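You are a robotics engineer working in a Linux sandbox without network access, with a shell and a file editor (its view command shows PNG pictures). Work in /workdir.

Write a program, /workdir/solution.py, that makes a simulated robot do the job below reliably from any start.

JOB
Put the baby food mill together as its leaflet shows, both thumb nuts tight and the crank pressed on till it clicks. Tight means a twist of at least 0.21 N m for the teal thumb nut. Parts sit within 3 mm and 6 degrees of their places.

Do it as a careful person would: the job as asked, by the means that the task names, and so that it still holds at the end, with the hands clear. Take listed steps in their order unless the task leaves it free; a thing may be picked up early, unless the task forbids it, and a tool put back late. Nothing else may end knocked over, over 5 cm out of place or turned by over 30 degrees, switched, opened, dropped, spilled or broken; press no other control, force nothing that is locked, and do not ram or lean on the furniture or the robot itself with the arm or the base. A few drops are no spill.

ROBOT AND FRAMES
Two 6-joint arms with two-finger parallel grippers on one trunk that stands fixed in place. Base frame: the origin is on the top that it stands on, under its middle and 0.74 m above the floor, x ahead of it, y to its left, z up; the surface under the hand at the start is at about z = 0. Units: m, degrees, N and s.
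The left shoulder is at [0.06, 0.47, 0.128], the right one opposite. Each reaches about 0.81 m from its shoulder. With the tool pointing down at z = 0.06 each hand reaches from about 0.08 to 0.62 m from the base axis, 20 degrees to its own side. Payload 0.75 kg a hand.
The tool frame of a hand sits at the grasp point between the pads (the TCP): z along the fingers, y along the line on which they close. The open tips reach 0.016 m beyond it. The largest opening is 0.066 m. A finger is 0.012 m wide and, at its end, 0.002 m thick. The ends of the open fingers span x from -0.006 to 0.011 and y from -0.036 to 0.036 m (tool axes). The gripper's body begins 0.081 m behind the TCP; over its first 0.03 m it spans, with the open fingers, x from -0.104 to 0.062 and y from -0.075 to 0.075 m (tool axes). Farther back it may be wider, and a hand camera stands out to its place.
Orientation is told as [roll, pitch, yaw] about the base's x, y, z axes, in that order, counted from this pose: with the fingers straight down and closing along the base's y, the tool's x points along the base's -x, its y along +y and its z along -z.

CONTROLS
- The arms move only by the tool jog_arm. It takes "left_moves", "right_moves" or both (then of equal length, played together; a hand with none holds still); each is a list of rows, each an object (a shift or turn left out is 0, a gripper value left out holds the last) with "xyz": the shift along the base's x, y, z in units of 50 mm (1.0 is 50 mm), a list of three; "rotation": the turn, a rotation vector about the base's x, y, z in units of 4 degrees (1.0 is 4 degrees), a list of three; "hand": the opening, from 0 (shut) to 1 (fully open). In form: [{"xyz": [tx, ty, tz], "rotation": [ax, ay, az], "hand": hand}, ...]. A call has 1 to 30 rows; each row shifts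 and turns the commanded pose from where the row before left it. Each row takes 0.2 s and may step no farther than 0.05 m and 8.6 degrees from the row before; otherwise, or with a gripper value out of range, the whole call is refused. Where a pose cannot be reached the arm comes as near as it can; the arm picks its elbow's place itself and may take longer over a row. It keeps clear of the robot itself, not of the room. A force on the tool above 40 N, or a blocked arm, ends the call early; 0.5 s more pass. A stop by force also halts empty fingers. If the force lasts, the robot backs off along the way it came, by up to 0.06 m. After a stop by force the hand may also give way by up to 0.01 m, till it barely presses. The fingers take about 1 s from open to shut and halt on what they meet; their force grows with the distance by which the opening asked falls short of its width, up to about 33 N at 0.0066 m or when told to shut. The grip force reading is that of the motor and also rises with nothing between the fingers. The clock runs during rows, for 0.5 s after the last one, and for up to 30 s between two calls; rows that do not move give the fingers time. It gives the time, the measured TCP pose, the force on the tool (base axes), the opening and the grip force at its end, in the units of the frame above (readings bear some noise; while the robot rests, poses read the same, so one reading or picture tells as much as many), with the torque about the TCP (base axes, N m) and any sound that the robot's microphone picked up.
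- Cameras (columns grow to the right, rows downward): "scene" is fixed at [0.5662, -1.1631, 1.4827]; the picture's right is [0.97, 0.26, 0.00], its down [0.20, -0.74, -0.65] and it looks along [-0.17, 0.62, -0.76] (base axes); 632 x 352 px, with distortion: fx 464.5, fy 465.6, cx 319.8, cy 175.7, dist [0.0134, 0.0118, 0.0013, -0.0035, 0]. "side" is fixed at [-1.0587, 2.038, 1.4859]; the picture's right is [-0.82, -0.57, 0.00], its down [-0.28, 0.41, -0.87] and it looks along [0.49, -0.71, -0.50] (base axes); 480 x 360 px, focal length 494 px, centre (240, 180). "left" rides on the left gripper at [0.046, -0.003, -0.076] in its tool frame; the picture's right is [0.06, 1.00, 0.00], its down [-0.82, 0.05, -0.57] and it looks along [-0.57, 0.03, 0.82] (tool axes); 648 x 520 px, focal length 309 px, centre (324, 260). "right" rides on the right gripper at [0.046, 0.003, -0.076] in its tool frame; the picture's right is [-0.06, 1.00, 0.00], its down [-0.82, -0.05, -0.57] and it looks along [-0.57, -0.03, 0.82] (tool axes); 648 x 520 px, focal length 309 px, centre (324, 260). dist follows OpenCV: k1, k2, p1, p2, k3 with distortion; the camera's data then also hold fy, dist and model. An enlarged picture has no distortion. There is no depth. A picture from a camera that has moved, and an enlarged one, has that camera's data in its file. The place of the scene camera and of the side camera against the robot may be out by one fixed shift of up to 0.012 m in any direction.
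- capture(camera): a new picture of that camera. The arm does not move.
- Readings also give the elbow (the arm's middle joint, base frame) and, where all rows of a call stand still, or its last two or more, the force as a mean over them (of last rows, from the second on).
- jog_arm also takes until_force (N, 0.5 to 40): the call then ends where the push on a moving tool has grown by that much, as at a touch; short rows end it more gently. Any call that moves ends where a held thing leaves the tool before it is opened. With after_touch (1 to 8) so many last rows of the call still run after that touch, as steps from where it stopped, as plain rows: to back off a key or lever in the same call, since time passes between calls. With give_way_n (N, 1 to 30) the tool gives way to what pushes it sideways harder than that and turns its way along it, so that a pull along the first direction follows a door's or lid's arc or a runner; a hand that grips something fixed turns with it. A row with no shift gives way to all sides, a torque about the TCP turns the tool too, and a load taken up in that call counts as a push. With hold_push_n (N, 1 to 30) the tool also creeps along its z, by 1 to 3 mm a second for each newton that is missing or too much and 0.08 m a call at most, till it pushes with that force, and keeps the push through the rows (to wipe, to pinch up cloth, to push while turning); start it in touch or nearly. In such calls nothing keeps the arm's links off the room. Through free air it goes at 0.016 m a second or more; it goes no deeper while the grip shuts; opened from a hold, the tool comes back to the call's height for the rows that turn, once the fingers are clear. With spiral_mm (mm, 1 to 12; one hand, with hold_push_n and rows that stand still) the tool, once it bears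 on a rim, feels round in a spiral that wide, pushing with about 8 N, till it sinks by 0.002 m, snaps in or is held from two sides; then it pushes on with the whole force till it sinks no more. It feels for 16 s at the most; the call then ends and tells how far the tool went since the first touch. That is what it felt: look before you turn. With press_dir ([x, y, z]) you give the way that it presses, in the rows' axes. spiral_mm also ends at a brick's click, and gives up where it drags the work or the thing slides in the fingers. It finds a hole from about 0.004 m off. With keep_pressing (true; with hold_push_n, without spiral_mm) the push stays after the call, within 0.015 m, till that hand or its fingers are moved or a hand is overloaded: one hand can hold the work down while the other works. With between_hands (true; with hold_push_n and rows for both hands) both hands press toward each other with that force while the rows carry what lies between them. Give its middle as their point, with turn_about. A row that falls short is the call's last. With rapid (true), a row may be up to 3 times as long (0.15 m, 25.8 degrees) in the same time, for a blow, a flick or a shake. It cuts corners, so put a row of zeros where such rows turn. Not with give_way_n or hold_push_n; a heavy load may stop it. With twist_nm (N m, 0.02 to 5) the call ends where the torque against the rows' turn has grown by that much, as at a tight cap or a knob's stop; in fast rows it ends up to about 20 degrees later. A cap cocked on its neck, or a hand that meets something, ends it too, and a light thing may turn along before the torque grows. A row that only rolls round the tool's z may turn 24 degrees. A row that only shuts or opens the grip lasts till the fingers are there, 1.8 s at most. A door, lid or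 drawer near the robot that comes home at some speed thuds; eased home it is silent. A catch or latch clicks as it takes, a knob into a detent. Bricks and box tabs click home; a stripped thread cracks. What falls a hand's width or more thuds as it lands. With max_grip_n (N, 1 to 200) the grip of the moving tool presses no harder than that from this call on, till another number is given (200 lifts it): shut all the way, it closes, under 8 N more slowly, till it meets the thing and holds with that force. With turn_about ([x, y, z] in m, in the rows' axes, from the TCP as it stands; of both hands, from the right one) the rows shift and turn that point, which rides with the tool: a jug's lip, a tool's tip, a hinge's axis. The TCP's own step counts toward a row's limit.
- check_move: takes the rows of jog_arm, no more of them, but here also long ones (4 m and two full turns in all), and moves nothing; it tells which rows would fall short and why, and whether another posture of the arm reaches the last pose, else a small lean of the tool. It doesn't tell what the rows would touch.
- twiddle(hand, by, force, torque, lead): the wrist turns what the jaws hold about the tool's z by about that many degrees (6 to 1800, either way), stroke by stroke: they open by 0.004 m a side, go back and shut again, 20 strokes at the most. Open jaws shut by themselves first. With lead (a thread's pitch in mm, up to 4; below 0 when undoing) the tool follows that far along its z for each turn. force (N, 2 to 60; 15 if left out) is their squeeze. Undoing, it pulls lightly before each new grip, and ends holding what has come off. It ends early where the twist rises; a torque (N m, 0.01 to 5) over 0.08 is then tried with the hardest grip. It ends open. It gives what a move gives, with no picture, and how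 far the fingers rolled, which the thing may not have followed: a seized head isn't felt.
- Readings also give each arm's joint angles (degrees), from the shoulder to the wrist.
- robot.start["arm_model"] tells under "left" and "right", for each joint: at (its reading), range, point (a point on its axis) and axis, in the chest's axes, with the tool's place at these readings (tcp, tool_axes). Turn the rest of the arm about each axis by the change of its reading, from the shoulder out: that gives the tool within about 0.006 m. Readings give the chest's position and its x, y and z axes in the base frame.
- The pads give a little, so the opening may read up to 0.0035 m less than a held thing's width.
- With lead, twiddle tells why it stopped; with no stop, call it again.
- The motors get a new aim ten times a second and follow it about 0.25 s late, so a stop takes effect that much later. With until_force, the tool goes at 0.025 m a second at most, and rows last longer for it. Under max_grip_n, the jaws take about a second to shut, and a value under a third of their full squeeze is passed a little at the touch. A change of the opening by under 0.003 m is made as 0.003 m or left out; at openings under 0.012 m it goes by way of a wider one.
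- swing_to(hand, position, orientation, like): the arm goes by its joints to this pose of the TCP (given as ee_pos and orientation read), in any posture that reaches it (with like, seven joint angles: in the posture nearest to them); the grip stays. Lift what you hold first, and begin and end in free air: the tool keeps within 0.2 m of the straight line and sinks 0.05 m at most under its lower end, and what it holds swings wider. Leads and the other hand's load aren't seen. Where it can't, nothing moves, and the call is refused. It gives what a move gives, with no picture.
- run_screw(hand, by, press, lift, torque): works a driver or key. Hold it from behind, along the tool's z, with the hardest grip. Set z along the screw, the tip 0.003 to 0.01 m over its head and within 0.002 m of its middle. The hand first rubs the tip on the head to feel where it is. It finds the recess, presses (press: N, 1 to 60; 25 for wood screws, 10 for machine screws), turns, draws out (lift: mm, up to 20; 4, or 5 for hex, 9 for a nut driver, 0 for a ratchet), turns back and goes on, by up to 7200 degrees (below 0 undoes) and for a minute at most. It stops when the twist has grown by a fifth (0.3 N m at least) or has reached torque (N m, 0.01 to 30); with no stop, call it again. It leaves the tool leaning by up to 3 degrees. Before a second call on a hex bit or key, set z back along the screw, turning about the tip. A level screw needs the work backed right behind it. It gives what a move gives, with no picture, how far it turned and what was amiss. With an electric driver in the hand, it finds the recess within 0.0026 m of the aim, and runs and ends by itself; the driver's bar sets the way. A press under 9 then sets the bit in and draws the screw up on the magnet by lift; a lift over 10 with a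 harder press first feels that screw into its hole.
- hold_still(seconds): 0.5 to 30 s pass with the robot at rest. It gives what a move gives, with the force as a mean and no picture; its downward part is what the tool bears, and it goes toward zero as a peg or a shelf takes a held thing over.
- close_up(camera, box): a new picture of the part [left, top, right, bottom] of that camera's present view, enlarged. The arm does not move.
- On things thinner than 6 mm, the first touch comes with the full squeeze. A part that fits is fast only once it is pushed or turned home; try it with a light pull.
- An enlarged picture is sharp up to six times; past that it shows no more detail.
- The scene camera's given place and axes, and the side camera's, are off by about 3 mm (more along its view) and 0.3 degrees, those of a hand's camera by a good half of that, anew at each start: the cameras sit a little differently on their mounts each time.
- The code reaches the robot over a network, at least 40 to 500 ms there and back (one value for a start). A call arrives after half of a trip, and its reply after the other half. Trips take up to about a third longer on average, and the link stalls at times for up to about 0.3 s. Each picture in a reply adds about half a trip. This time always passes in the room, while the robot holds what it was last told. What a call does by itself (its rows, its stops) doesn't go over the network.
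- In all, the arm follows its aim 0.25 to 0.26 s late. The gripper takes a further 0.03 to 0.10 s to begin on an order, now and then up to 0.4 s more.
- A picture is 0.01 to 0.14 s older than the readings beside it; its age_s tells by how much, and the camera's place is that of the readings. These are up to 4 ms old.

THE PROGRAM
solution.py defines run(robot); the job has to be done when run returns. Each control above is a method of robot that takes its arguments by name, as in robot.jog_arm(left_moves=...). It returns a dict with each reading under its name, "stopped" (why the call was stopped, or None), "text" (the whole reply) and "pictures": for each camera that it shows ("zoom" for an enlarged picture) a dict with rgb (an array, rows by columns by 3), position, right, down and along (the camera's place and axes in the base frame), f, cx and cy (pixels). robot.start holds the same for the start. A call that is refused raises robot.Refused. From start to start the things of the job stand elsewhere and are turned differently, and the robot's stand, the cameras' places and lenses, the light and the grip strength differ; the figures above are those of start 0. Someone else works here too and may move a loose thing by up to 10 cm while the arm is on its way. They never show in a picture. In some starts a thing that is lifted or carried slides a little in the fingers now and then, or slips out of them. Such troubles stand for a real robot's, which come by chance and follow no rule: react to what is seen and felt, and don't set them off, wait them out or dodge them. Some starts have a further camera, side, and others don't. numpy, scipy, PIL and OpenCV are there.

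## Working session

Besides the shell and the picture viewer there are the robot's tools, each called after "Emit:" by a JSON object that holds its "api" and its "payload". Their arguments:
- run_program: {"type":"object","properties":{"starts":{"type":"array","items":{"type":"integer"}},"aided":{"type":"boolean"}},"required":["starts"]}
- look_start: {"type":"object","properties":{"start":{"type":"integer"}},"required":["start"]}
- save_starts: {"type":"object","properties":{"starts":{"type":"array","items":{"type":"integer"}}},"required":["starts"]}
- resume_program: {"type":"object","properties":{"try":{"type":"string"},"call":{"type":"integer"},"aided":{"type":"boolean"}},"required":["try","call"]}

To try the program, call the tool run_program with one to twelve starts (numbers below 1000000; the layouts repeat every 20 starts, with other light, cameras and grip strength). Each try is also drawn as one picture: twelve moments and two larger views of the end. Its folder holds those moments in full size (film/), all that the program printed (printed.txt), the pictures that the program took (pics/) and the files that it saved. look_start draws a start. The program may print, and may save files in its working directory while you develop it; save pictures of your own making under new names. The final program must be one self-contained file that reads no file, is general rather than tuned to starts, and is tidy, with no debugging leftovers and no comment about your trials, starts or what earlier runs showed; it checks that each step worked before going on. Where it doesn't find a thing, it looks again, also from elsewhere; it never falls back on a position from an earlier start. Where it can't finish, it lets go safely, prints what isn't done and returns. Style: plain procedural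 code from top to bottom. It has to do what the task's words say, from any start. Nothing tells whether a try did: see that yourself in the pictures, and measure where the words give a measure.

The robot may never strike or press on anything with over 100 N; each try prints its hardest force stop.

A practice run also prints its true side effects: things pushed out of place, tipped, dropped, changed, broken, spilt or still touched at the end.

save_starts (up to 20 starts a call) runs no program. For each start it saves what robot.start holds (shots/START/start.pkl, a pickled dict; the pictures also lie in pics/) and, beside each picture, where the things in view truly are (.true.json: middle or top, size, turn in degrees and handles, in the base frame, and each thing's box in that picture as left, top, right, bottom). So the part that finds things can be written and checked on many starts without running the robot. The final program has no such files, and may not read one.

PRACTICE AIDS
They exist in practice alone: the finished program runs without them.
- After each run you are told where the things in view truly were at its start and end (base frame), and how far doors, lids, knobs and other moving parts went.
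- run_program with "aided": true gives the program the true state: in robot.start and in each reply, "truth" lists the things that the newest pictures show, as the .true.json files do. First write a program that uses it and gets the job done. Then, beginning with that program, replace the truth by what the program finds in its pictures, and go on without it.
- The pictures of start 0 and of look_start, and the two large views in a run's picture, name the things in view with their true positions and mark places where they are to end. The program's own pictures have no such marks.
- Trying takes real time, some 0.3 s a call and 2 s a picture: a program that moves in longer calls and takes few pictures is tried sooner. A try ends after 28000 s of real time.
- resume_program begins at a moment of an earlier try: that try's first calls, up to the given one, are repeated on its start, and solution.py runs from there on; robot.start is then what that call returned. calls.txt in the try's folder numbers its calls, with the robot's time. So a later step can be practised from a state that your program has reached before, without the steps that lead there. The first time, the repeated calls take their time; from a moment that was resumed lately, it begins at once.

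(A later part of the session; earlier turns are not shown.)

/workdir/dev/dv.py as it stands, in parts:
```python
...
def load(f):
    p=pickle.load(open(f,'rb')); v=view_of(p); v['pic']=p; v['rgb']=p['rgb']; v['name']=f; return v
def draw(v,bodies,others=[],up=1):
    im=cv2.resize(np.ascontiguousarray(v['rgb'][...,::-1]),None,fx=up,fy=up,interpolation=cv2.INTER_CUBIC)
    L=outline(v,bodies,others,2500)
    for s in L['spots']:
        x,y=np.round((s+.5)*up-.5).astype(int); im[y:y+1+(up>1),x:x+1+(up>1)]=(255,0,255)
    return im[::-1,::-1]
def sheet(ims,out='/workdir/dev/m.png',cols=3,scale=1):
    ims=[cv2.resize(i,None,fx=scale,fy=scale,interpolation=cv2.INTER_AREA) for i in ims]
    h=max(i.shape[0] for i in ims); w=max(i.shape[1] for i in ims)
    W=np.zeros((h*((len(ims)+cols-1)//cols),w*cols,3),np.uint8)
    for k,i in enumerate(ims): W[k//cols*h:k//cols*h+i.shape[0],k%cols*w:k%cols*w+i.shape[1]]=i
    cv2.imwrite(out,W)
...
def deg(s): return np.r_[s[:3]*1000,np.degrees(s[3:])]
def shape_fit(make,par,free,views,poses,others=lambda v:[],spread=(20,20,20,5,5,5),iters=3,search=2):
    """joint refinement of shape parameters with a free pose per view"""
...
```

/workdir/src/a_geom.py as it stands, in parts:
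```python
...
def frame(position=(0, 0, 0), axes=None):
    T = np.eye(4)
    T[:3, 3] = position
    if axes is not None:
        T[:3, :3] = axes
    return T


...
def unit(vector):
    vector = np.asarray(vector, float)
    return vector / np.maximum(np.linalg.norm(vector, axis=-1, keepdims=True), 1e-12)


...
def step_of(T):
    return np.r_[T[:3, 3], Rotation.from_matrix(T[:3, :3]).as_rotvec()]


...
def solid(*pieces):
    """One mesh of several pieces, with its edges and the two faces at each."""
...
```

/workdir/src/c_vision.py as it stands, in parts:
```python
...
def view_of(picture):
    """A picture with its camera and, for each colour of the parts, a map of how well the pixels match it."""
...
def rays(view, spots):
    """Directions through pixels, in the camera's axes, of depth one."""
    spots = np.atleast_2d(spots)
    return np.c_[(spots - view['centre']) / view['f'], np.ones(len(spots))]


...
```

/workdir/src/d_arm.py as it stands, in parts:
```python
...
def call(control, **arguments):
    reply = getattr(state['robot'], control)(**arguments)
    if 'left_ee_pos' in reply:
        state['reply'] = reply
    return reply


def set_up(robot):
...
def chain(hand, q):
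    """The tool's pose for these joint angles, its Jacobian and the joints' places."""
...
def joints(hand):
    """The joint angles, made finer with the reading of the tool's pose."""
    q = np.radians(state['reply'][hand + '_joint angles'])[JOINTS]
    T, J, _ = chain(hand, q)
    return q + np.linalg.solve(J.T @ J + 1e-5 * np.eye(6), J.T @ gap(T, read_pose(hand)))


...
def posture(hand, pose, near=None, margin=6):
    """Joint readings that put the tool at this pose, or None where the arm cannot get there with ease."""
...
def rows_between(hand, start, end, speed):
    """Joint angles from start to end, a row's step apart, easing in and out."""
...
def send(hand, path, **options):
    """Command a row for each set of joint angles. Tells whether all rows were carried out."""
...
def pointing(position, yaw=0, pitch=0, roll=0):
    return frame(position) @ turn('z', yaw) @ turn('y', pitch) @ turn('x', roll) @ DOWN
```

View /workdir/dev/m.png

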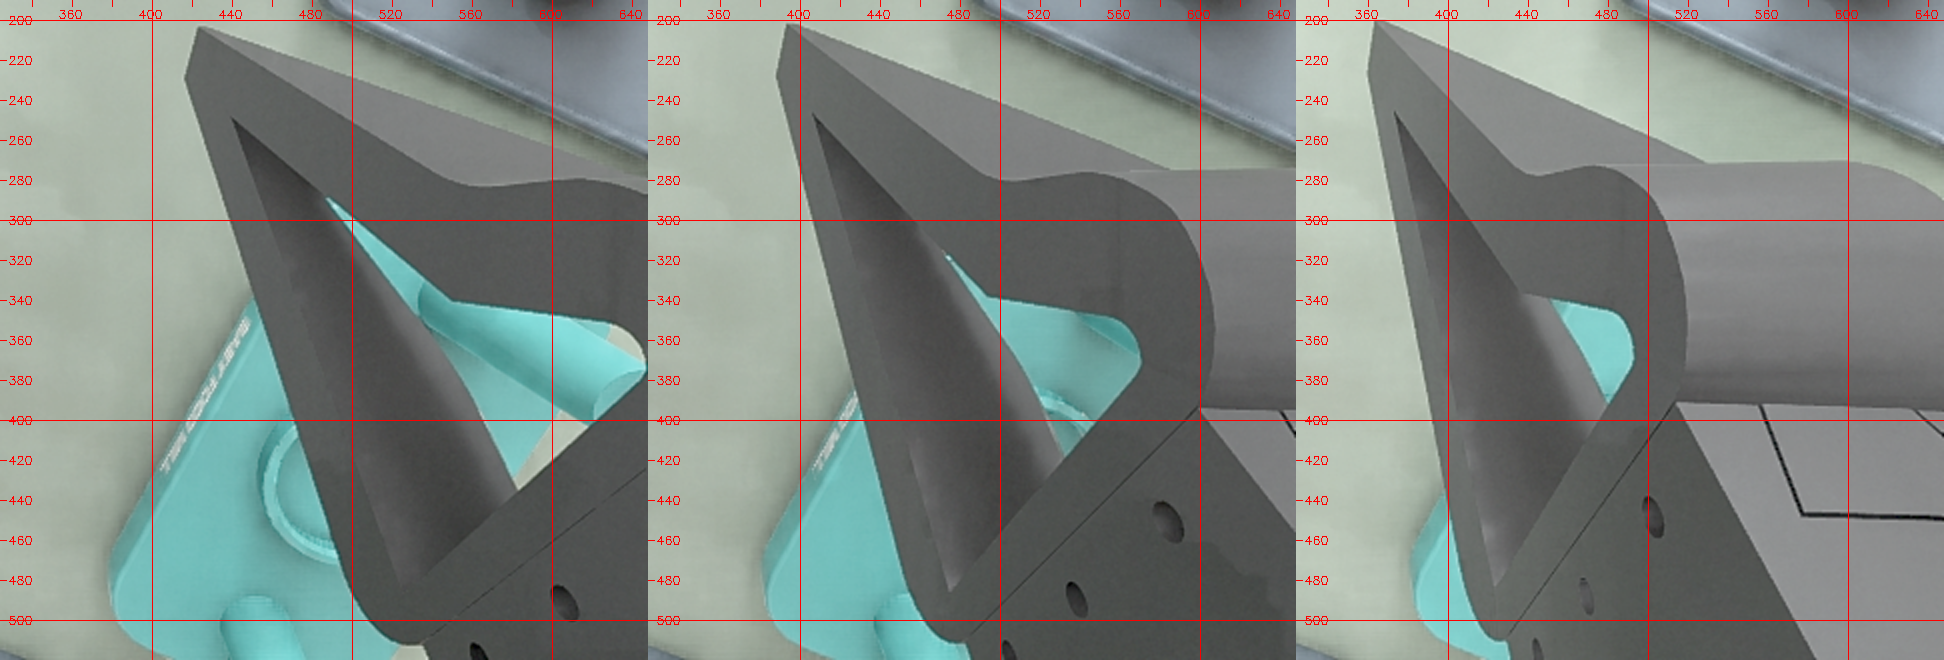

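```bash
cd /workdir; cat > dev/g2.py <<'E'
exec(open('/workdir/dev/dv.py').read())
DOWN = frame(axes=np.diag([-1.0, 1.0, -1.0]))
def ld(f):
    v=load(f); r=v['pic']['read']; h=v['pic']['hand']
    T=frame(r[h+'_ee_pos'],Rotation.from_euler('xyz',r[h+'_orientation'],degrees=True).as_matrix())@DOWN
    v['camera']=inv(T)@v['camera']; v['w']=r[h+'_grip_width']; return v
V={t:ld(f'runs/006_start0/fl{t}.pkl') for t in ('100','070','040')}
print(V['100']['camera']*[1,1,1,1000])
pts=dict(tipf=[(423.5,203.5),(393.5,202),(363,200.5)],tipb=[(416,229),(388,228),(359.5,226)],apex=[(440,248.5),(406.5,246.5),(373,245)],
knee=[(556.5,282),(500,280),(443.5,278)],btop=[None,(545,276),(473,273)],bmax=[None,(607,355),(519,352.5)],basef=[None,(599.5,393.5),(514,391)],wb=[(531,485),(475,485),(423.5,482.5)],baseb=[(535,512),(481.5,511),(428.5,509)],
hole1=[None,(584,451),(502,448)],hole2=[(606,492),(538,489.5),(469,488)])
for n,ps in pts.items():
    A=np.zeros((3,3));b=np.zeros(3)
    for v,p in zip(V.values(),ps):
        if p is None: continue
        d=unit(v['camera'][:3,:3]@rays(v,np.array(p)-.5)[0]); o=v['camera'][:3,3]-(0,v['w']/2,0)
        P=np.eye(3)-np.outer(d,d); A+=P; b+=P@o
    print(n,np.linalg.solve(A,b)*1000)
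E
python dev/g2.py
```

```text
[[   0.06   -0.82   -0.57   46.05]
 [   1.      0.05    0.03   -2.45]
 [  -0.     -0.58    0.82  -76.08]
 [   0.      0.      0.   1000.  ]]
tipf [ 4.27  0.12 18.7 ]
tipb [-6.25  0.42 20.19]
apex [-2.31  2.2   1.73]
knee [ 13.74   7.61 -33.67]
btop [ 21.41   6.75 -42.45]
bmax [ 19.05   8.25 -53.85]
basef [ 14.5    8.64 -55.71]
wb [-19.07   6.8  -53.22]
baseb [-23.77   8.35 -55.82]
hole1 [  7.16   8.71 -58.72]
hole2 [ -5.02   8.68 -58.71]
```

```bash
cd /workdir; cat > dev/g3.py <<'E'
exec(open('/workdir/dev/dv.py').read())
DOWN = frame(axes=np.diag([-1.0, 1.0, -1.0]))
vs=[]
for i in range(20):
    r=pickle.load(open(f'shots/{i}/start.pkl','rb'))
    for h in('left','right'):
        p=r['pictures'][h]; v=view_of(p); v['rgb']=p['rgb']
        T=frame(r[h+'_ee_pos'],Rotation.from_euler('xyz',r[h+'_orientation'],degrees=True).as_matrix())@DOWN
        v['camera']=inv(T)@v['camera']; v['w']=r[h+'_grip_width']; v['h']=h; vs.append(v)
print([v['w'] for v in vs][:8])
def make(p):
    ps=[]
    for s in(1,-1):
        P=[]
        for x,z,o in((p['xf'],p['zf'],p['t']),(p['xb'],p['zb'],p['t']),(p['kf'],-34,p['o']),(p['kb'],-34,p['o'])):
            yi=33+p['y0']+(16-z)*p['sl']/100
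            P+=[(x,s*yi,z),(x,s*(yi+o),z)]
        F=np.array([(0,2,6),(0,6,4),(1,7,3),(1,5,7),(0,4,5),(0,5,1),(2,3,7),(2,7,6),(0,1,3),(0,3,2),(4,6,7),(4,7,5)])
        P=np.array(P); a,b,c=P[F.T]; inw=np.sum(np.cross(b-a,c-a)*(a-P.mean(0)),1)<0; F[inw]=F[inw,::-1]
        ps.append((P,F,'finger'))
    m=solid(*ps); k=m['crease']&(m['points'][m['edges']][...,2].max(1)>0)
    for n in('edges','sides','crease'): m[n]=m[n][k]
    return m
par=dict(xf=5.3,zf=16,xb=-5.3,zb=17.5,kf=15,kb=-17,t=.8,o=16,y0=0,sl=11.5)
poses=[]
for v in vs:
    M,s,_=fit([v],[(make(par),np.eye(4))],[],np.eye(4),(3,3,3,.2,.2,.2),4); poses.append(M)
for s in(2,1.5,1): par=shape_fit(make,par,['xb','zb','kf','kb','t','o','sl'],vs,poses,spread=(3,3,3,.2,.2,.2),search=s)
D=np.array([deg(step_of(P)) for P in poses])
print(D[::2].T,D[1::2].T,np.median(D[::2],0),np.median(D[1::2],0),D.std(0),sep='\n')
sheet([draw(v,[(make(par),P)])[130:400] for v,P in list(zip(vs,poses))[:9]],cols=3)
E
python dev/g3.py
```

```text
[0.066, 0.066, 0.0659, 0.0659, 0.066, 0.066, 0.0661, 0.0661]
{'xf': 5.3, 'zf': 16, 'xb': -4.17, 'zb': 15.67, 'kf': 14.91, 'kb': -20.11, 't': -0.34, 'o': 18.39, 'y0': 0, 'sl': 7.8} 
 shares [0.95 0.99 0.95 1.   0.97 0.97 0.96 0.94 0.96 0.99 0.95 0.96 0.95 0.94 0.96 0.93 0.96 0.96 0.97 0.92 0.97 0.96 0.97 0.96 0.98 0.98 0.97 0.97 0.96 0.96 0.97 0.96 0.97
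 0.96 0.97 0.83 0.96 0.97 0.97 0.98] 
 sd {'xb': 9.24, 'zb': 30.24, 'kf': 0.32, 'kb': 1.19, 't': 31.62, 'o': 31.62, 'sl': 1.24}
{'xf': 5.3, 'zf': 16, 'xb': -4.4, 'zb': 15.75, 'kf': 15.09, 'kb': -20.01, 't': -0.34, 'o': 18.39, 'y0': 0, 'sl': 7.33} 
 shares [0.98 1.   0.99 1.   0.99 0.99 0.99 0.99 1.   1.   0.99 0.99 0.98 0.96 0.99 0.97 1.   0.99 1.   0.93 1.   0.99 0.99 0.98 0.99 0.99 0.99 0.99 0.99 1.   0.99 1.   1.
 1.   1.   0.94 1.   0.99 1.   1.  ] 
 sd {'xb': 9.53, 'zb': 30.15, 'kf': 0.3, 'kb': 1.15, 't': 31.62, 'o': 31.62, 'sl': 1.17}
{'xf': 5.3, 'zf': 16, 'xb': -4.54, 'zb': 15.8, 'kf': 15.21, 'kb': -19.82, 't': -0.34, 'o': 18.39, 'y0': 0, 'sl': 6.99} 
 shares [0.99 0.99 0.99 1.   0.99 0.99 1.   0.99 1.   1.   0.99 0.99 0.98 0.97 0.99 0.96 1.   0.99 1.   0.93 1.   0.99 0.98 0.99 1.   1.   1.   1.   1.   1.   0.99 0.99 1.
 0.99 1.   0.96 1.   1.   1.   1.  ] 
 sd {'xb': 9.33, 'zb': 30.22, 'kf': 0.29, 'kb': 1.12, 't': 31.62, 'o': 31.62, 'sl': 1.15}
[[-0.99  2.03  4.14  2.6   0.74  6.05  0.16 -0.14  3.69  1.9   0.14 -0.42  0.6   0.18  2.2   2.61  4.15  3.6   3.27  4.32]
 [-0.34 -1.15 -2.52  2.11  1.83  0.05 -0.47  0.84 -1.74 -1.06  0.98  0.75  0.03 -0.22 -0.48  0.48 -1.34  0.7   0.88  0.42]
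 [ 3.92  0.88  2.55  1.66  0.71 -2.42  3.56  3.72 -0.98  3.9   3.24  3.41  2.85  3.24  4.51 -0.59 -1.04  0.93 -0.31  0.44]
 [ 0.02 -0.09  0.13 -0.22 -0.15  0.06 -0.09 -0.19 -0.04  0.08 -0.08 -0.09  0.07  0.05  0.2  -0.    0.04 -0.12 -0.13  0.22]
 [-0.35 -0.36  0.04 -0.22 -0.25 -0.05 -0.37 -0.23 -0.22 -0.35 -0.5  -0.48 -0.14 -0.36 -0.2  -0.11 -0.3  -0.26 -0.16 -0.18]
 [ 0.09  0.3   0.1   0.26  0.25  0.17  0.24  0.32  0.17  0.16  0.24  0.2   0.05  0.   -0.01  0.09  0.24  0.15  0.28  0.15]]
[[ 4.03  3.93  5.28  3.49  5.32  4.35  2.83  1.55  5.05  1.33  3.15  3.24  4.34  4.01  4.46 -0.3   2.71  2.5   1.8   0.79]
 [ 0.82  0.91 -2.51 -0.73 -0.73 -1.44  0.02 -0.87  0.99  1.55 -0.9   1.2   0.37 -0.49  0.87  0.34 -0.36 -0.26 -1.59  0.94]
 [ 1.89  1.04  1.06 -0.01 -1.15  1.38  1.24  1.03 -0.22 -0.66 -0.36 -0.1  -0.08 -0.64 -0.36  1.81  0.58  0.58  1.57  4.45]
 [ 0.17 -0.05  0.06 -0.32  0.07 -0.1  -0.12 -0.08  0.08 -0.15  0.18  0.06  0.03  0.05  0.01 -0.16  0.09 -0.22  0.13  0.03]
 [-0.02 -0.15 -0.02  0.06 -0.06 -0.03 -0.28 -0.19 -0.22  0.08 -0.36 -0.08  0.02 -0.2  -0.08 -0.25 -0.4   0.01 -0.14 -0.23]
 [-0.17  0.09 -0.09  0.02 -0.08 -0.08  0.16 -0.05 -0.15  0.05 -0.05 -0.07 -0.19 -0.03 -0.13 -0.01 -0.2   0.04 -0.25 -0.06]]
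[ 2.12  0.04  2.11 -0.02 -0.24  0.17]
[ 3.37 -0.12  0.58  0.03 -0.11 -0.06]
[1.81 1.1  1.74 0.13 0.15 0.15]
```

View /workdir/dev/m.png

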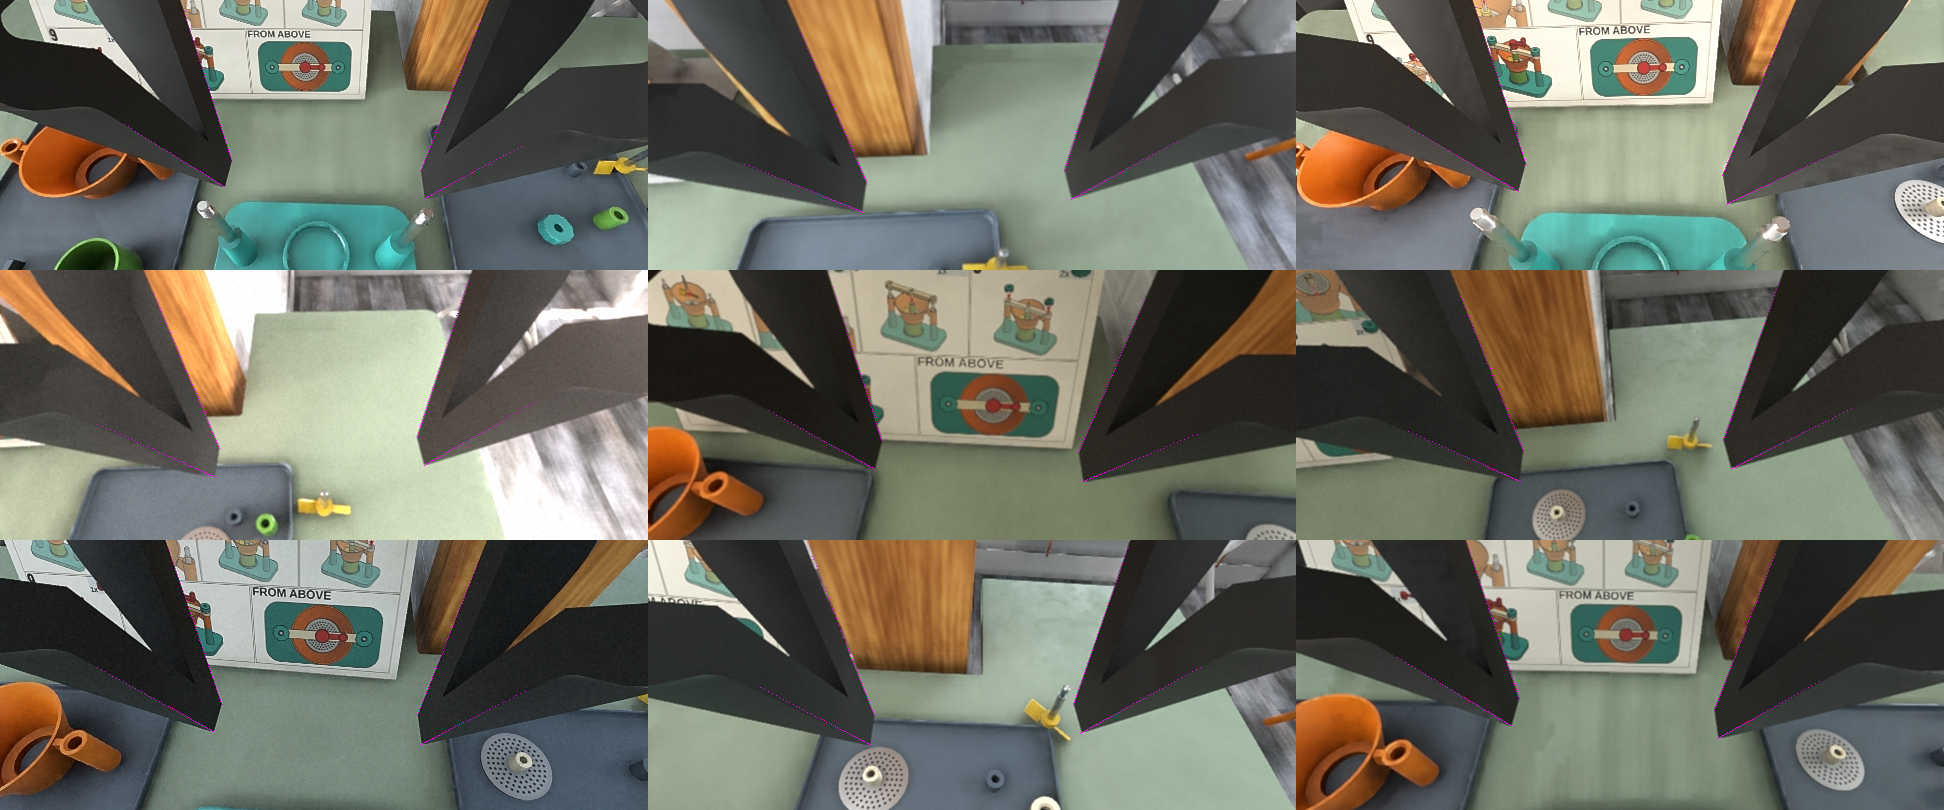

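```bash
cd /workdir; cat > solution.py <<'E'
import pickle
for f in ('a_geom','c_vision','d_arm'): exec(open(f'/workdir/src/{f}.py').read())
np.set_printoptions(precision=2,suppress=True,linewidth=170)
def run(robot):
    set_up(robot); rng=np.random.default_rng(0); log=[]
    def go(h,q,speed=.15,wait=1):
        send(h,rows_between(h,arms[h]['command'],q,speed)+[q]*wait); return q-joints(h)
    for h,s in (('left',1),('right',-1)):
        q=posture(h,pointing((.3,.3*s,.25),-30*s)); T=chain(h,q)[0]
        r=call('swing_to',hand=h,position=T[:3,3].tolist(),orientation=Rotation.from_matrix(T[:3,:3]@DOWN[:3,:3]).as_euler('xyz',degrees=True).tolist())
        arms[h]['command']=q; print(r['text'][:200],np.degrees(q-joints(h)))
    for h,s in (('left',1),('right',-1)):
        for c in ((.28,.05*s,.2),(.25,.35*s,.08)):
            q=posture(h,pointing(c,-30*s,-10)); go(h,q)
            sg=rng.choice([-1,1],6); L=[]
            for k in (1,-1,1,-1): L.append(np.degrees(go(h,q+np.radians(1.5)*k*sg))*k*sg)
            L=np.array(L); half=L.mean(0); bias=(L[0]+L[2]-L[1]-L[3])/4*sg
            print(h,c,'half',half,'bias',bias)
            q0=joints(h)
            for t in (.5,2,6): call('hold_still',seconds=t); print('  creep',t,np.degrees(joints(h)-q0)*-sg)
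            half,bias=np.radians(half),np.radians(bias)
            for size in (.5,.5,.5,.2,.2,.2,.07,.07,.07):
                q0=joints(h); d=np.radians(size)*rng.choice([-1,1],6); c1=q0+bias+half*np.sign(d)
                send(h,[c1,c1+d,c1+d,q0+d+bias]); print('  ',size,np.degrees(joints(h)-q0)*np.sign(d)-size)
            q0=joints(h); call('hold_still',seconds=5); print('  rest',np.degrees(joints(h)-q0))
        go(h,posture(h,pointing((.25,.35*s,.25),-30*s)))
E
```

```text
(no output)
```

Emit:
{"api": "run_program", "payload": {"starts": [0]}}

```text
start 0: the program ran to its end; ended at 180 s after 76 calls; force stops 0; side effects: none; picture: runs/009_start0/film.png
truly, at the start (base frame, m): food mill stand middle [0.295, 0.07, 0.077], turned -90.0 degrees; green catch cup middle [0.27, 0.27, 0.028], turned -90.0 degrees; orange mill hopper middle [0.385, 0.325, 0.033], turned -90.0 degrees; sieve disc middle [0.342, -0.337, 0.009], turned 27.0 degrees; yellow mill paddle middle [0.407, -0.293, 0.042], turned -91.0 degrees; green spacer sleeve middle [0.343, -0.248, 0.016], turned 99.0 degrees; cream mill bridge middle [0.26, -0.185, 0.01], turned -90.0 degrees; teal thumb nut middle [0.33, -0.185, 0.012], turned -90.0 degrees; teal thumb nut middle [0.08, -0.212, 0.008], turned -130.0 degrees; red mill crank middle [0.228, 0.437, 0.017], turned 125.0 degrees; paddle tray middle [0.335, -0.185, 0.01], turned -90.0 degrees; hopper tray middle [0.335, 0.325, 0.01], turned -90.0 degrees; food mill leaflet middle [0.599, 0.223, 0.133], turned -88.0 degrees
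truly, at the end (base frame, m): food mill stand middle [0.295, 0.07, 0.077], turned -90.0 degrees; green catch cup middle [0.27, 0.27, 0.028], turned -90.0 degrees; orange mill hopper middle [0.385, 0.325, 0.033], turned -90.0 degrees; sieve disc middle [0.342, -0.337, 0.009], turned 27.0 degrees; yellow mill paddle middle [0.407, -0.293, 0.042], turned -91.0 degrees; green spacer sleeve middle [0.343, -0.248, 0.016], turned 99.0 degrees; cream mill bridge middle [0.26, -0.185, 0.01], turned -90.0 degrees; teal thumb nut middle [0.33, -0.185, 0.012], turned -90.0 degrees; teal thumb nut middle [0.08, -0.212, 0.008], turned -130.0 degrees; red mill crank middle [0.228, 0.437, 0.017], turned 125.0 degrees; hopper tray middle [0.335, 0.325, 0.01], turned -90.0 degrees; paddle tray middle [0.335, -0.185, 0.01], turned -90.0 degrees; food mill leaflet middle [0.599, 0.223, 0.133], turned -88.0 degrees
 0.5 [ 0.15  0.11 -0.18  0.05  0.27  0.19]
   0.5 [-0.1   0.19  0.31 -0.    0.27  0.33]
   0.2 [-0.13  0.42 -0.31  0.09  0.25 -0.01]
   0.2 [-0.03 -0.12  0.84 -0.01 -0.29 -0.02]
   0.2 [-0.18 -0.27  0.71  0.03 -0.08 -0.23]
   0.07 [-0.04 -0.03  0.29  0.13 -0.08 -0.15]
   0.07 [-0.13  0.13 -0.07  0.16  0.08  0.02]
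   0.07 [ 0.22 -0.02 -0.13 -0.19 -0.1   0.23]
  rest [-0.05 -0.   -0.05  0.07 -0.    0.04]
left (0.25, 0.35, 0.08) half [ 0.41  0.29  0.46  0.1   0.09 -0.02] bias [ 0.26 -0.26 -0.42  0.02 -0.17  0.34]
  creep 0.5 [ 0.09  0.01  0.13  0.12 -0.03 -0.07]
  creep 2 [ 0.11  0.08  0.19  0.1   0.03 -0.09]
  creep 6 [0.02 0.11 0.37 0.02 0.02 0.15]
   0.5 [ 0.56  0.18 -0.15 -0.16 -0.04 -0.73]
   0.5 [-0.36 -0.01  0.09 -0.12  0.2   0.84]
   0.5 [ 0.26 -0.02  0.16  0.22  0.04 -0.15]
   0.2 [ 0.34 -0.21  0.26  0.06 -0.02 -0.24]
   0.2 [ 0.05 -0.12  0.09 -0.13  0.1   0.1 ]
   0.2 [-0.24  0.09  0.12  0.15 -0.24  0.27]
   0.07 [-0.32  0.1  -0.02  0.    0.15 -0.45]
   0.07 [ 0.63  0.12  0.24  0.12  0.01 -0.5 ]
   0.07 [ 0.48  0.04  0.01  0.2  -0.07 -0.8 ]
  rest [ 0.01 -0.05 -0.01 -0.02 -0.03  0.02]
right (0.28, -0.05, 0.2) half [0.11 0.68 0.44 0.15 0.21 0.2 ] bias [ 0.17 -1.04 -0.42 -0.13 -0.03  0.05]
  creep 0.5 [0.01 0.03 0.07 0.01 0.09 0.08]
  creep 2 [0.01 0.1  0.2  0.01 0.04 0.07]
  creep 6 [0.03 0.12 0.22 0.03 0.18 0.05]
   0.5 [0.11 0.   0.18 0.03 0.07 0.  ]
   0.5 [ 0.03 -0.12  0.21 -0.03  0.29 -0.08]
   0.5 [ 0.27 -0.2   0.05 -0.03 -0.12  0.21]
   0.2 [-0.21 -0.19  0.32 -0.14  0.19 -0.15]
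   0.2 [-0.23 -0.2   0.03 -0.15  0.2   0.13]
   0.2 [ 0.23 -0.12  0.05  0.2   0.39  0.29]
   0.07 [-0.08  0.01  0.29 -0.02 -0.34  0.3 ]
   0.07 [-0.18  0.08 -0.06 -0.11 -0.02  0.32]
   0.07 [ 0.11 -0.01  0.09 -0.05 -0.05  0.2 ]
  rest [ 0.   -0.03  0.03  0.01 -0.01 -0.1 ]
right (0.25, -0.35, 0.08) half [ 0.32  0.37  0.46  0.18  0.17 -0.04] bias [-0.19 -0.22 -0.48  0.02 -0.11 -0.12]
  creep 0.5 [ 0.01  0.02  0.06  0.01  0.03 -0.  ]
  creep 2 [ 0.02  0.14  0.13  0.02  0.03 -0.01]
  creep 6 [ 0.04  0.14  0.31  0.03  0.05 -0.03]
   0.5 [ 0.15  0.1   0.12  0.    0.1  -0.1 ]
   0.5 [ 0.16 -0.18 -0.09  0.04 -0.07 -0.13]
   0.5 [ 0.27  0.05  0.05 -0.14  0.07  0.01]
   0.2 [-0.32  0.07  0.12  0.3  -0.07  0.84]
   0.2 [ 0.23 -0.    0.03  0.21  0.01  0.15]
   0.2 [-0.26  0.03  0.01  0.07 -0.01 -0.43]
   0.07 [-0.08 -0.08 -0.1  -0.07 -0.09 -0.05]
   0.07 [ 0.6   0.47  0.41  0.16  0.06 -0.48]
   0.07 [ 0.4  -0.09  0.11 -0.01 -0.21  0.24]
  rest [ 0.08  0.08 -0.1  -0.12  0.12  0.07]
```

```bash
cd /workdir; head -c 1500 runs/009_start0/printed.txt; head -5 runs/009_start0/calls.txt | cut -c1-400; cat > solution.py <<'E'
import pickle
for f in ('a_geom','c_vision','d_arm'): exec(open(f'/workdir/src/{f}.py').read())
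np.set_printoptions(precision=2,suppress=True,linewidth=170)
def run(robot):
    set_up(robot); out=open('o.txt','w')
    h='left'
    q=posture(h,pointing((.25,.35,.12),-30,-10)); T=chain(h,q)[0]
    r=call('swing_to',hand=h,position=T[:3,3].tolist(),orientation=Rotation.from_matrix(T[:3,:3]@DOWN[:3,:3]).as_euler('xyz',degrees=True).tolist())
    c=np.zeros(3)
    for ax in (1,2):
      for s in [1]*12+[-1]*14:
        d=np.eye(3)[ax]*s*(.0003 if ax==1 else .0008); c+=d
        r=call('jog_arm',left_moves=[{'xyz':(d/.05).tolist()}])
        print(c*1000,(np.array(r['left_ee_pos'])-T[:3,3])*1000,r['left_orientation'],r['left_joint angles'],r['left_wrist_force'],file=out)
    out.close()
E
```

```text
clock: 2.1
left_ee_pos: [0.3011, 0.2984, 0.2453]
left_orientation: [0.2, 1.4, -29.9]
left_wrist_force: [2.3, -1.8, 1.7]
left_wrist_torque: [0.05, 0.09, 0.03]
left_grip_width: 0.066
left_grasp_force: 0 [-0.17 -1.22  0.3   0.06 -0.49 -0.27]
clock: 3.6
left_ee_pos: [0.3008, 0.2986, 0.2451]
left_orientation: [0.2, 1.4, -29.9]
left_wrist_force: [2.6, -1.5, 0.3]
left_wrist_torque: [0.07, 0.05, 0.01]
left_grip_width: 0.066
left_grasp_force: 0 [ 0.28 -1.16  0.15  0.    0.   -0.32]
left (0.28, 0.05, 0.2) half [0.14 0.76 0.43 0.2  0.16 0.17] bias [ 0.04 -0.91 -0.57 -0.04 -0.06 -0.11]
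  creep 0.5 [-0.   -0.01  0.14 -0.06  0.05 -0.  ]
  creep 2 [ 0.04  0.07  0.21 -0.03  0.05 -0.06]
  creep 6 [ 0.03  0.19  0.43 -0.    0.12  0.01]
   0.5 [-0.25 -0.27  0.18 -0.07 -0.18  0.12]
   0.5 [ 0.15  0.11 -0.18  0.05  0.27  0.19]
   0.5 [-0.1   0.19  0.31 -0.    0.27  0.33]
   0.2 [-0.13  0.42 -0.31  0.09  0.25 -0.01]
   0.2 [-0.03 -0.12  0.84 -0.01 -0.29 -0.02]
   0.2 [-0.18 -0.27  0.71  0.03 -0.08 -0.23]
   0.07 [-0.04 -0.03  0.29  0.13 -0.08 -0.15]
   0.07 [-0.13  0.13 -0.07  0.16  0.08  0.02]
   0.07 [ 0.22 -0.02 -0.13 -0.19 -0.1   0.23]
  rest [-0.05 -0.   -0.05  0.07 -0.    0.04]
left (0.25, 0.35, 0.08) half [ 0.41  0.29  0.46  0.1   0.09 -0.02] bias [ 0.26 -0.26 -0.42  0.02 -0.17  0.34]
  creep 0.5 [ 0.09  0.01  0.13  0.12 -0.03 -0.07]
  creep 2 [ 0.11  0.08  0.19  0.1   0.03 -0.09]
  creep 6 [0.02 0.11 0.37 0.02 0.02 0.15]
   0.5 [ 0.56  0.18 -0.15 -0.16 -0.04 -0.73]
   0.5 [-0.36 -0.01  0.091 2.1 s swing_to
2 3.6 s swing_to
3 7.2 s jog_arm
4 8.5 s jog_arm
5 10.0 s jog_arm
```

Emit:
{"api": "run_program", "payload": {"starts": [0]}}

```text
start 0: the program ran to its end; ended at 62 s after 53 calls; force stops 0; side effects: none; picture: runs/010_start0/film.png
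truly, at the start (base frame, m): food mill stand middle [0.295, 0.07, 0.077], turned -90.0 degrees; green catch cup middle [0.27, 0.27, 0.028], turned -90.0 degrees; orange mill hopper middle [0.385, 0.325, 0.033], turned -90.0 degrees; sieve disc middle [0.342, -0.337, 0.009], turned 27.0 degrees; yellow mill paddle middle [0.407, -0.293, 0.042], turned -91.0 degrees; green spacer sleeve middle [0.343, -0.248, 0.016], turned 99.0 degrees; cream mill bridge middle [0.26, -0.185, 0.01], turned -90.0 degrees; teal thumb nut middle [0.33, -0.185, 0.012], turned -90.0 degrees; teal thumb nut middle [0.08, -0.212, 0.008], turned -130.0 degrees; red mill crank middle [0.228, 0.437, 0.017], turned 125.0 degrees; paddle tray middle [0.335, -0.185, 0.01], turned -90.0 degrees; hopper tray middle [0.335, 0.325, 0.01], turned -90.0 degrees; food mill leaflet middle [0.599, 0.223, 0.133], turned -88.0 degrees
truly, at the end (base frame, m): food mill stand middle [0.295, 0.07, 0.077], turned -90.0 degrees; green catch cup middle [0.27, 0.27, 0.028], turned -90.0 degrees; orange mill hopper middle [0.385, 0.325, 0.033], turned -90.0 degrees; sieve disc middle [0.342, -0.337, 0.009], turned 27.0 degrees; yellow mill paddle middle [0.407, -0.293, 0.042], turned -91.0 degrees; green spacer sleeve middle [0.343, -0.248, 0.016], turned 99.0 degrees; cream mill bridge middle [0.26, -0.185, 0.01], turned -90.0 degrees; teal thumb nut middle [0.33, -0.185, 0.012], turned -90.0 degrees; teal thumb nut middle [0.08, -0.212, 0.008], turned -130.0 degrees; red mill crank middle [0.228, 0.437, 0.017], turned 125.0 degrees; hopper tray middle [0.335, 0.325, 0.01], turned -90.0 degrees; paddle tray middle [0.335, -0.185, 0.01], turned -90.0 degrees; food mill leaflet middle [0.599, 0.223, 0.133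], turned -88.0 degrees
```

```bash
cd /workdir; cat runs/010_start0/o.txt
```

```text
[0.  0.3 0. ] [-1.1  0.3 -2.7] [0.1, -9.3, -29.8] [32.9, -28.1, 0.0, 138.8, -0.7, 60.1, 3.4] [1.8, -2.1, 0.9]
[0.  0.6 0. ] [-0.5  1.5 -2.4] [0.2, -9.3, -29.8] [32.6, -28.2, 0.0, 138.9, -0.7, 60.1, 3.0] [1.0, -1.0, 0.6]
[0.  0.9 0. ] [-0.6  1.6 -2.5] [0.2, -9.3, -29.8] [32.6, -28.2, 0.0, 138.9, -0.7, 60.1, 3.0] [0.8, -2.3, 0.2]
[0.  1.2 0. ] [-0.7  1.7 -2.6] [0.2, -9.3, -29.8] [32.5, -28.2, 0.0, 138.9, -0.7, 60.1, 3.0] [2.0, -1.4, 0.4]
[0.  1.5 0. ] [-0.8  1.8 -2.7] [0.2, -9.3, -29.8] [32.5, -28.3, 0.0, 139.0, -0.7, 60.1, 3.0] [1.5, -1.5, 0.1]
[0.  1.8 0. ] [-0.9  1.9 -2.6] [0.2, -9.3, -29.8] [32.5, -28.3, 0.0, 139.0, -0.7, 60.1, 3.0] [2.6, -1.8, 0.4]
[0.  2.1 0. ] [-1.1  2.1 -2.9] [0.2, -9.3, -29.8] [32.5, -28.3, 0.0, 139.0, -0.7, 60.1, 3.0] [1.4, -1.2, 0.2]
[0.  2.4 0. ] [-0.9  2.5 -2.2] [0.2, -9.5, -29.9] [32.3, -28.6, 0.0, 139.1, -0.7, 60.1, 2.8] [2.5, -1.2, -1.1]
[0.  2.7 0. ] [-1.   2.8 -2.2] [0.2, -9.4, -29.8] [32.3, -28.6, 0.0, 139.1, -0.7, 60.1, 2.8] [1.1, 0.2, 0.6]
[0. 3. 0.] [-1.2  2.9 -2.4] [0.2, -9.4, -29.8] [32.3, -28.6, 0.0, 139.1, -0.7, 60.1, 2.8] [0.7, -0.1, -0.4]
[0.  3.3 0. ] [-1.2  2.9 -2.4] [0.2, -9.4, -29.8] [32.3, -28.6, 0.0, 139.1, -0.7, 60.1, 2.8] [1.7, -0.3, -0.3]
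[0.  3.6 0. ] [-1.2  3.4 -2.4] [0.2, -9.4, -29.8] [32.2, -28.6, 0.0, 139.2, -0.7, 60.1, 2.7] [1.9, -2.0, 1.9]
[0.  3.3 0. ] [-1.3  3.5 -2.5] [0.2, -9.4, -29.8] [32.2, -28.6, 0.0, 139.2, -0.7, 60.1, 2.7] [0.9, -0.3, 0.3]
[0. 3. 0.] [-1.4  3.5 -2.7] [0.2, -9.4, -29.8] [32.2, -28.6, 0.0, 139.2, -0.7, 60.1, 2.7] [1.0, -1.2, 1.8]
[0.  2.7 0. ] [-1.5  3.6 -2.8] [0.2, -9.4, -29.8] [32.2, -28.6, 0.0, 139.2, -0.7, 60.1, 2.7] [0.0, -0.1, 1.3]
[0.  2.4 0. ] [-1.5  3.6 -2.8] [0.2, -9.4, -29.8] [32.2, -28.6, 0.0, 139.2, -0.7, 60.1, 2.7] [0.9, 0.1, 0.7]
[0.  2.1 0. ] [-1.6  3.6 -2.9] [0.2, -9.3, -29.8] [32.2, -28.6, 0.0, 139.3, -0.7, 60.1, 2.7] [1.2, -0.8, 0.6]
[0.  1.8 0. ] [-1.6  3.7 -3. ] [0.2, -9.3, -29.8] [32.2, -28.7, 0.0, 139.3, -0.7, 60.1, 2.7] [1.4, 0.4, -0.2]
[0.  1.5 0. ] [-1.6  3.7 -3. ] [0.2, -9.3, -29.8] [32.2, -28.7, 0.0, 139.3, -0.7, 60.1, 2.7] [0.2, -0.2, -0.3]
[0.  1.2 0. ] [-1.9  3.2 -3. ] [0.2, -9.3, -29.8] [32.4, -28.7, 0.0, 139.3, -0.7, 60.1, 2.9] [0.7, 0.6, 1.2]
[0.  0.9 0. ] [-2.2  2.5 -3. ] [0.1, -9.3, -29.7] [32.6, -28.7, 0.0, 139.3, -0.7, 60.1, 3.1] [-0.7, 0.9, 0.5]
[0.  0.6 0. ] [-2.2  2.5 -3. ] [0.1, -9.3, -29.7] [32.6, -28.7, 0.0, 139.3, -0.7, 60.1, 3.1] [-0.6, 0.8, 0.3]
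[0.  0.3 0. ] [-2.2  2.5 -3. ] [0.1, -9.3, -29.7] [32.6, -28.7, 0.0, 139.3, -0.7, 60.1, 3.1] [0.9, 0.4, -0.1]
[0. 0. 0.] [-2.1  2.5 -3. ] [0.1, -9.4, -29.7] [32.6, -28.6, 0.0, 139.3, -0.7, 60.1, 3.1] [0.4, 0.5, 1.1]
[ 0.  -0.3  0. ] [-2.7  1.4 -2.8] [0.1, -9.4, -29.7] [32.8, -28.6, 0.0, 139.3, -0.7, 60.1, 3.4] [-0.9, 0.5, 0.6]
[ 0.  -0.6  0. ] [-2.7  1.4 -2.8] [0.1, -9.4, -29.7] [32.8, -28.6, 0.0, 139.3, -0.7, 60.1, 3.4] [1.0, 0.2, 0.0]
[ 0.  -0.6  0.8] [-2.7  1.3 -2.8] [0.1, -9.4, -29.7] [32.8, -28.6, 0.0, 139.3, -0.7, 60.1, 3.4] [-0.6, 0.9, 0.3]
[ 0.  -0.6  1.6] [-2.7  1.2 -2.8] [0.1, -9.4, -29.7] [32.9, -28.6, 0.0, 139.3, -0.7, 60.1, 3.5] [-1.1, 0.9, 0.2]
[ 0.  -0.6  2.4] [-3.4  1.6 -2.7] [0.1, -9.2, -29.7] [32.9, -28.6, 0.0, 139.2, -0.7, 60.3, 3.5] [-1.3, 1.0, -1.6]
[ 0.  -0.6  3.2] [-3.6  1.7 -2.2] [0.1, -9.1, -29.7] [33.0, -28.6, 0.0, 139.1, -0.7, 60.5, 3.5] [-0.9, -0.2, -2.0]
[ 0.  -0.6  4. ] [-3.1  1.4 -0.8] [0.1, -9.0, -29.8] [33.0, -28.6, 0.0, 138.8, -0.7, 60.9, 3.5] [-1.1, 0.7, -2.0]
[ 0.  -0.6  4.8] [-3.2  1.5 -0.6] [0.1, -9.0, -29.8] [33.0, -28.6, 0.0, 138.7, -0.7, 61.0, 3.4] [-1.1, 0.4, -1.9]
[ 0.  -0.6  5.6] [-3.1  1.5 -0.3] [0.1, -9.0, -29.8] [33.0, -28.6, 0.0, 138.7, -0.7, 61.0, 3.4] [-1.4, 0.5, -1.6]
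[ 0.  -0.6  6.4] [-2.9  1.3 -0.2] [0.1, -9.0, -29.8] [33.0, -28.6, 0.0, 138.7, -0.7, 61.1, 3.4] [-0.5, 0.9, -2.2]
[ 0.  -0.6  7.2] [-3.7  2.   0.1] [0.1, -8.7, -29.7] [33.0, -28.6, 0.0, 138.6, -0.7, 61.4, 3.5] [-0.6, 0.3, -1.0]
[ 0.  -0.6  8. ] [-3.2  1.4  1.5] [0.1, -8.8, -29.7] [33.0, -28.7, 0.0, 138.3, -0.7, 61.6, 3.6] [-0.2, 0.2, -2.4]
[ 0.  -0.6  8.8] [-3.5  1.4  1.9] [0.1, -8.8, -29.7] [33.0, -28.7, 0.0, 138.3, -0.7, 61.7, 3.6] [0.9, -0.2, -1.4]
[ 0.  -0.6  9.6] [-3.8  1.5  2.6] [0.2, -8.6, -29.7] [33.1, -28.7, 0.0, 138.1, -0.7, 62.0, 3.6] [0.5, 0.3, -2.5]
[ 0.  -0.6  8.8] [-3.7  1.4  2.9] [0.2, -8.7, -29.7] [33.1, -28.8, 0.0, 138.1, -0.7, 62.0, 3.6] [0.2, -0.2, 0.0]
[ 0.  -0.6  8. ] [-2.6  0.8  3.2] [0.1, -9.0, -29.7] [33.1, -28.8, 0.0, 138.1, -0.7, 61.7, 3.6] [0.7, 0.1, -0.4]
[ 0.  -0.6  7.2] [-2.6  0.8  3.2] [0.1, -9.0, -29.7] [33.1, -28.8, 0.0, 138.1, -0.8, 61.7, 3.6] [1.4, -0.5, 0.2]
[ 0.  -0.6  6.4] [-2.2  0.5  3.3] [0.1, -9.2, -29.7] [33.1, -28.8, 0.0, 138.1, -0.8, 61.6, 3.6] [1.5, -1.1, 0.2]
[ 0.  -0.6  5.6] [-1.5  0.2  3.2] [0.1, -9.4, -29.7] [33.1, -28.8, 0.0, 138.1, -0.8, 61.3, 3.6] [0.4, -0.2, 1.8]
[ 0.  -0.6  4.8] [-1.6  0.2  3.1] [0.1, -9.4, -29.7] [33.1, -28.8, 0.0, 138.1, -0.8, 61.3, 3.6] [0.0, 0.2, 0.7]
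[ 0.  -0.6  4. ] [-1.5 -0.1  2.8] [0.1, -9.5, -29.7] [33.1, -28.8, 0.0, 138.2, -0.8, 61.1, 3.7] [0.9, -0.2, 1.4]
[ 0.  -0.6  3.2] [-1.3 -0.2  2.2] [0.1, -9.7, -29.7] [33.1, -28.8, 0.0, 138.3, -0.8, 60.9, 3.7] [1.1, 0.0, 2.0]
[ 0.  -0.6  2.4] [-1.8 -0.2  1.5] [0.1, -9.6, -29.7] [33.1, -28.8, 0.0, 138.5, -0.8, 60.7, 3.7] [1.5, -0.3, 1.0]
[ 0.  -0.6  1.6] [-1.6 -0.1  0.9] [0.1, -9.7, -29.7] [33.1, -28.8, 0.0, 138.6, -0.8, 60.5, 3.7] [0.5, -0.2, 1.8]
[ 0.  -0.6  0.8] [-1.2 -0.3  0.1] [0.1, -9.7, -29.7] [33.1, -28.6, 0.0, 138.7, -0.8, 60.3, 3.7] [-0.4, 0.8, 1.6]
[ 0.  -0.6  0. ] [-0.5 -0.2 -0.3] [0.1, -9.8, -29.8] [33.0, -28.6, 0.0, 138.7, -0.8, 60.1, 3.5] [0.4, -1.2, 1.2]
[ 0.  -0.6 -0.8] [ 0.2 -0.3 -1.3] [0.1, -9.8, -29.8] [32.9, -28.3, 0.0, 138.8, -0.8, 59.8, 3.5] [0.2, 0.4, 1.6]
[ 0.  -0.6 -1.6] [ 0.1 -0.2 -1.6] [0.1, -9.8, -29.8] [32.9, -28.3, 0.0, 138.9, -0.8, 59.8, 3.5] [-0.2, 0.9, 2.0]
```

```bash
cd /workdir; cat > solution.py <<'E'
import pickle
for f in ('a_geom','c_vision','d_arm'): exec(open(f'/workdir/src/{f}.py').read())
np.set_printoptions(precision=2,suppress=True,linewidth=170)
def weight(h,q):
    T,J,pt=chain(h,q); p=T[:3,3]
    coms=[pt[0],(pt[1]+pt[2])/2,(pt[2]+pt[4])/2,(pt[2]+3*pt[4])/4,pt[4]*.8+p*.2,pt[4]*.55+p*.45]; ms=[.8,.8,.3,.4,.1,.7]
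    return np.array([sum(J[3:,j]@np.cross(coms[k]-pt[j],[0,0,9.81*ms[k]]) for k in range(j,6)) for j in range(6)])
def run(robot):
    set_up(robot); rng=np.random.default_rng(0); log=[]
    def go(h,q,speed=.15,wait=1):
        send(h,rows_between(h,arms[h]['command'],q,speed)+[q]*wait); return q-joints(h)
    for h,s in (('left',1),('right',-1)):
        q=posture(h,pointing((.3,.3*s,.25),-30*s)); T=chain(h,q)[0]
        r=call('swing_to',hand=h,position=T[:3,3].tolist(),orientation=Rotation.from_matrix(T[:3,:3]@DOWN[:3,:3]).as_euler('xyz',degrees=True).tolist())
        arms[h]['command']=q
    for h,s in (('left',1),('right',-1)):
        for c,pitch in (((.28,.05*s,.2),-10),((.28,.15*s,.22),-45),((.25,.35*s,.12),0),((.35,.3*s,.15),-30),((.12,.2*s,.12),10)):
            q=posture(h,pointing(c,-45*s,pitch)); go(h,q)
            for k in range(2):
              sg=rng.choice([-1,1],6)
              for k in (1,-1):
                q0=joints(h); c=q+np.radians(1.3)*k*sg; mid=c-np.radians([0,0,.45,0,0,0])*k*sg
                send(h,[mid,c,c,c-k*sg*np.radians([.14,.5,.43,.15,.15,.15])]); log.append((h,q0,c,joints(h),weight(h,q)))
        go(h,posture(h,pointing((.25,.35*s,.25),-30*s)))
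    pickle.dump(log,open('log.pkl','wb'))
E
cat > dev/k4.py <<'E'
import pickle,glob,numpy as np
np.set_printoptions(precision=2,suppress=True,linewidth=170)
for f in sorted(glob.glob('runs/011*/log.pkl')):
  L=pickle.load(open(f,'rb'))
  for h in('left','right'):
    q0,c,q,g=(np.array(x) for x in zip(*[l[1:] for l in L if l[0]==h])); out=[]
    for j in range(6):
        k=np.abs(q-q0)[:,j]>.004; s=np.sign(q-q0)[k,j]; A=np.c_[s*0+1,g[k,j],s,s*np.abs(g[k,j])]; y=np.degrees(c-q)[k,j]
        x=np.linalg.solve(A.T@A+np.eye(4)*.01,A.T@y); out.append(np.r_[x,(y-A@x).std()])
    print(f[5:18],h,*out)
print(g.min(0),g.max(0))
E
```

```text
(no output)
```

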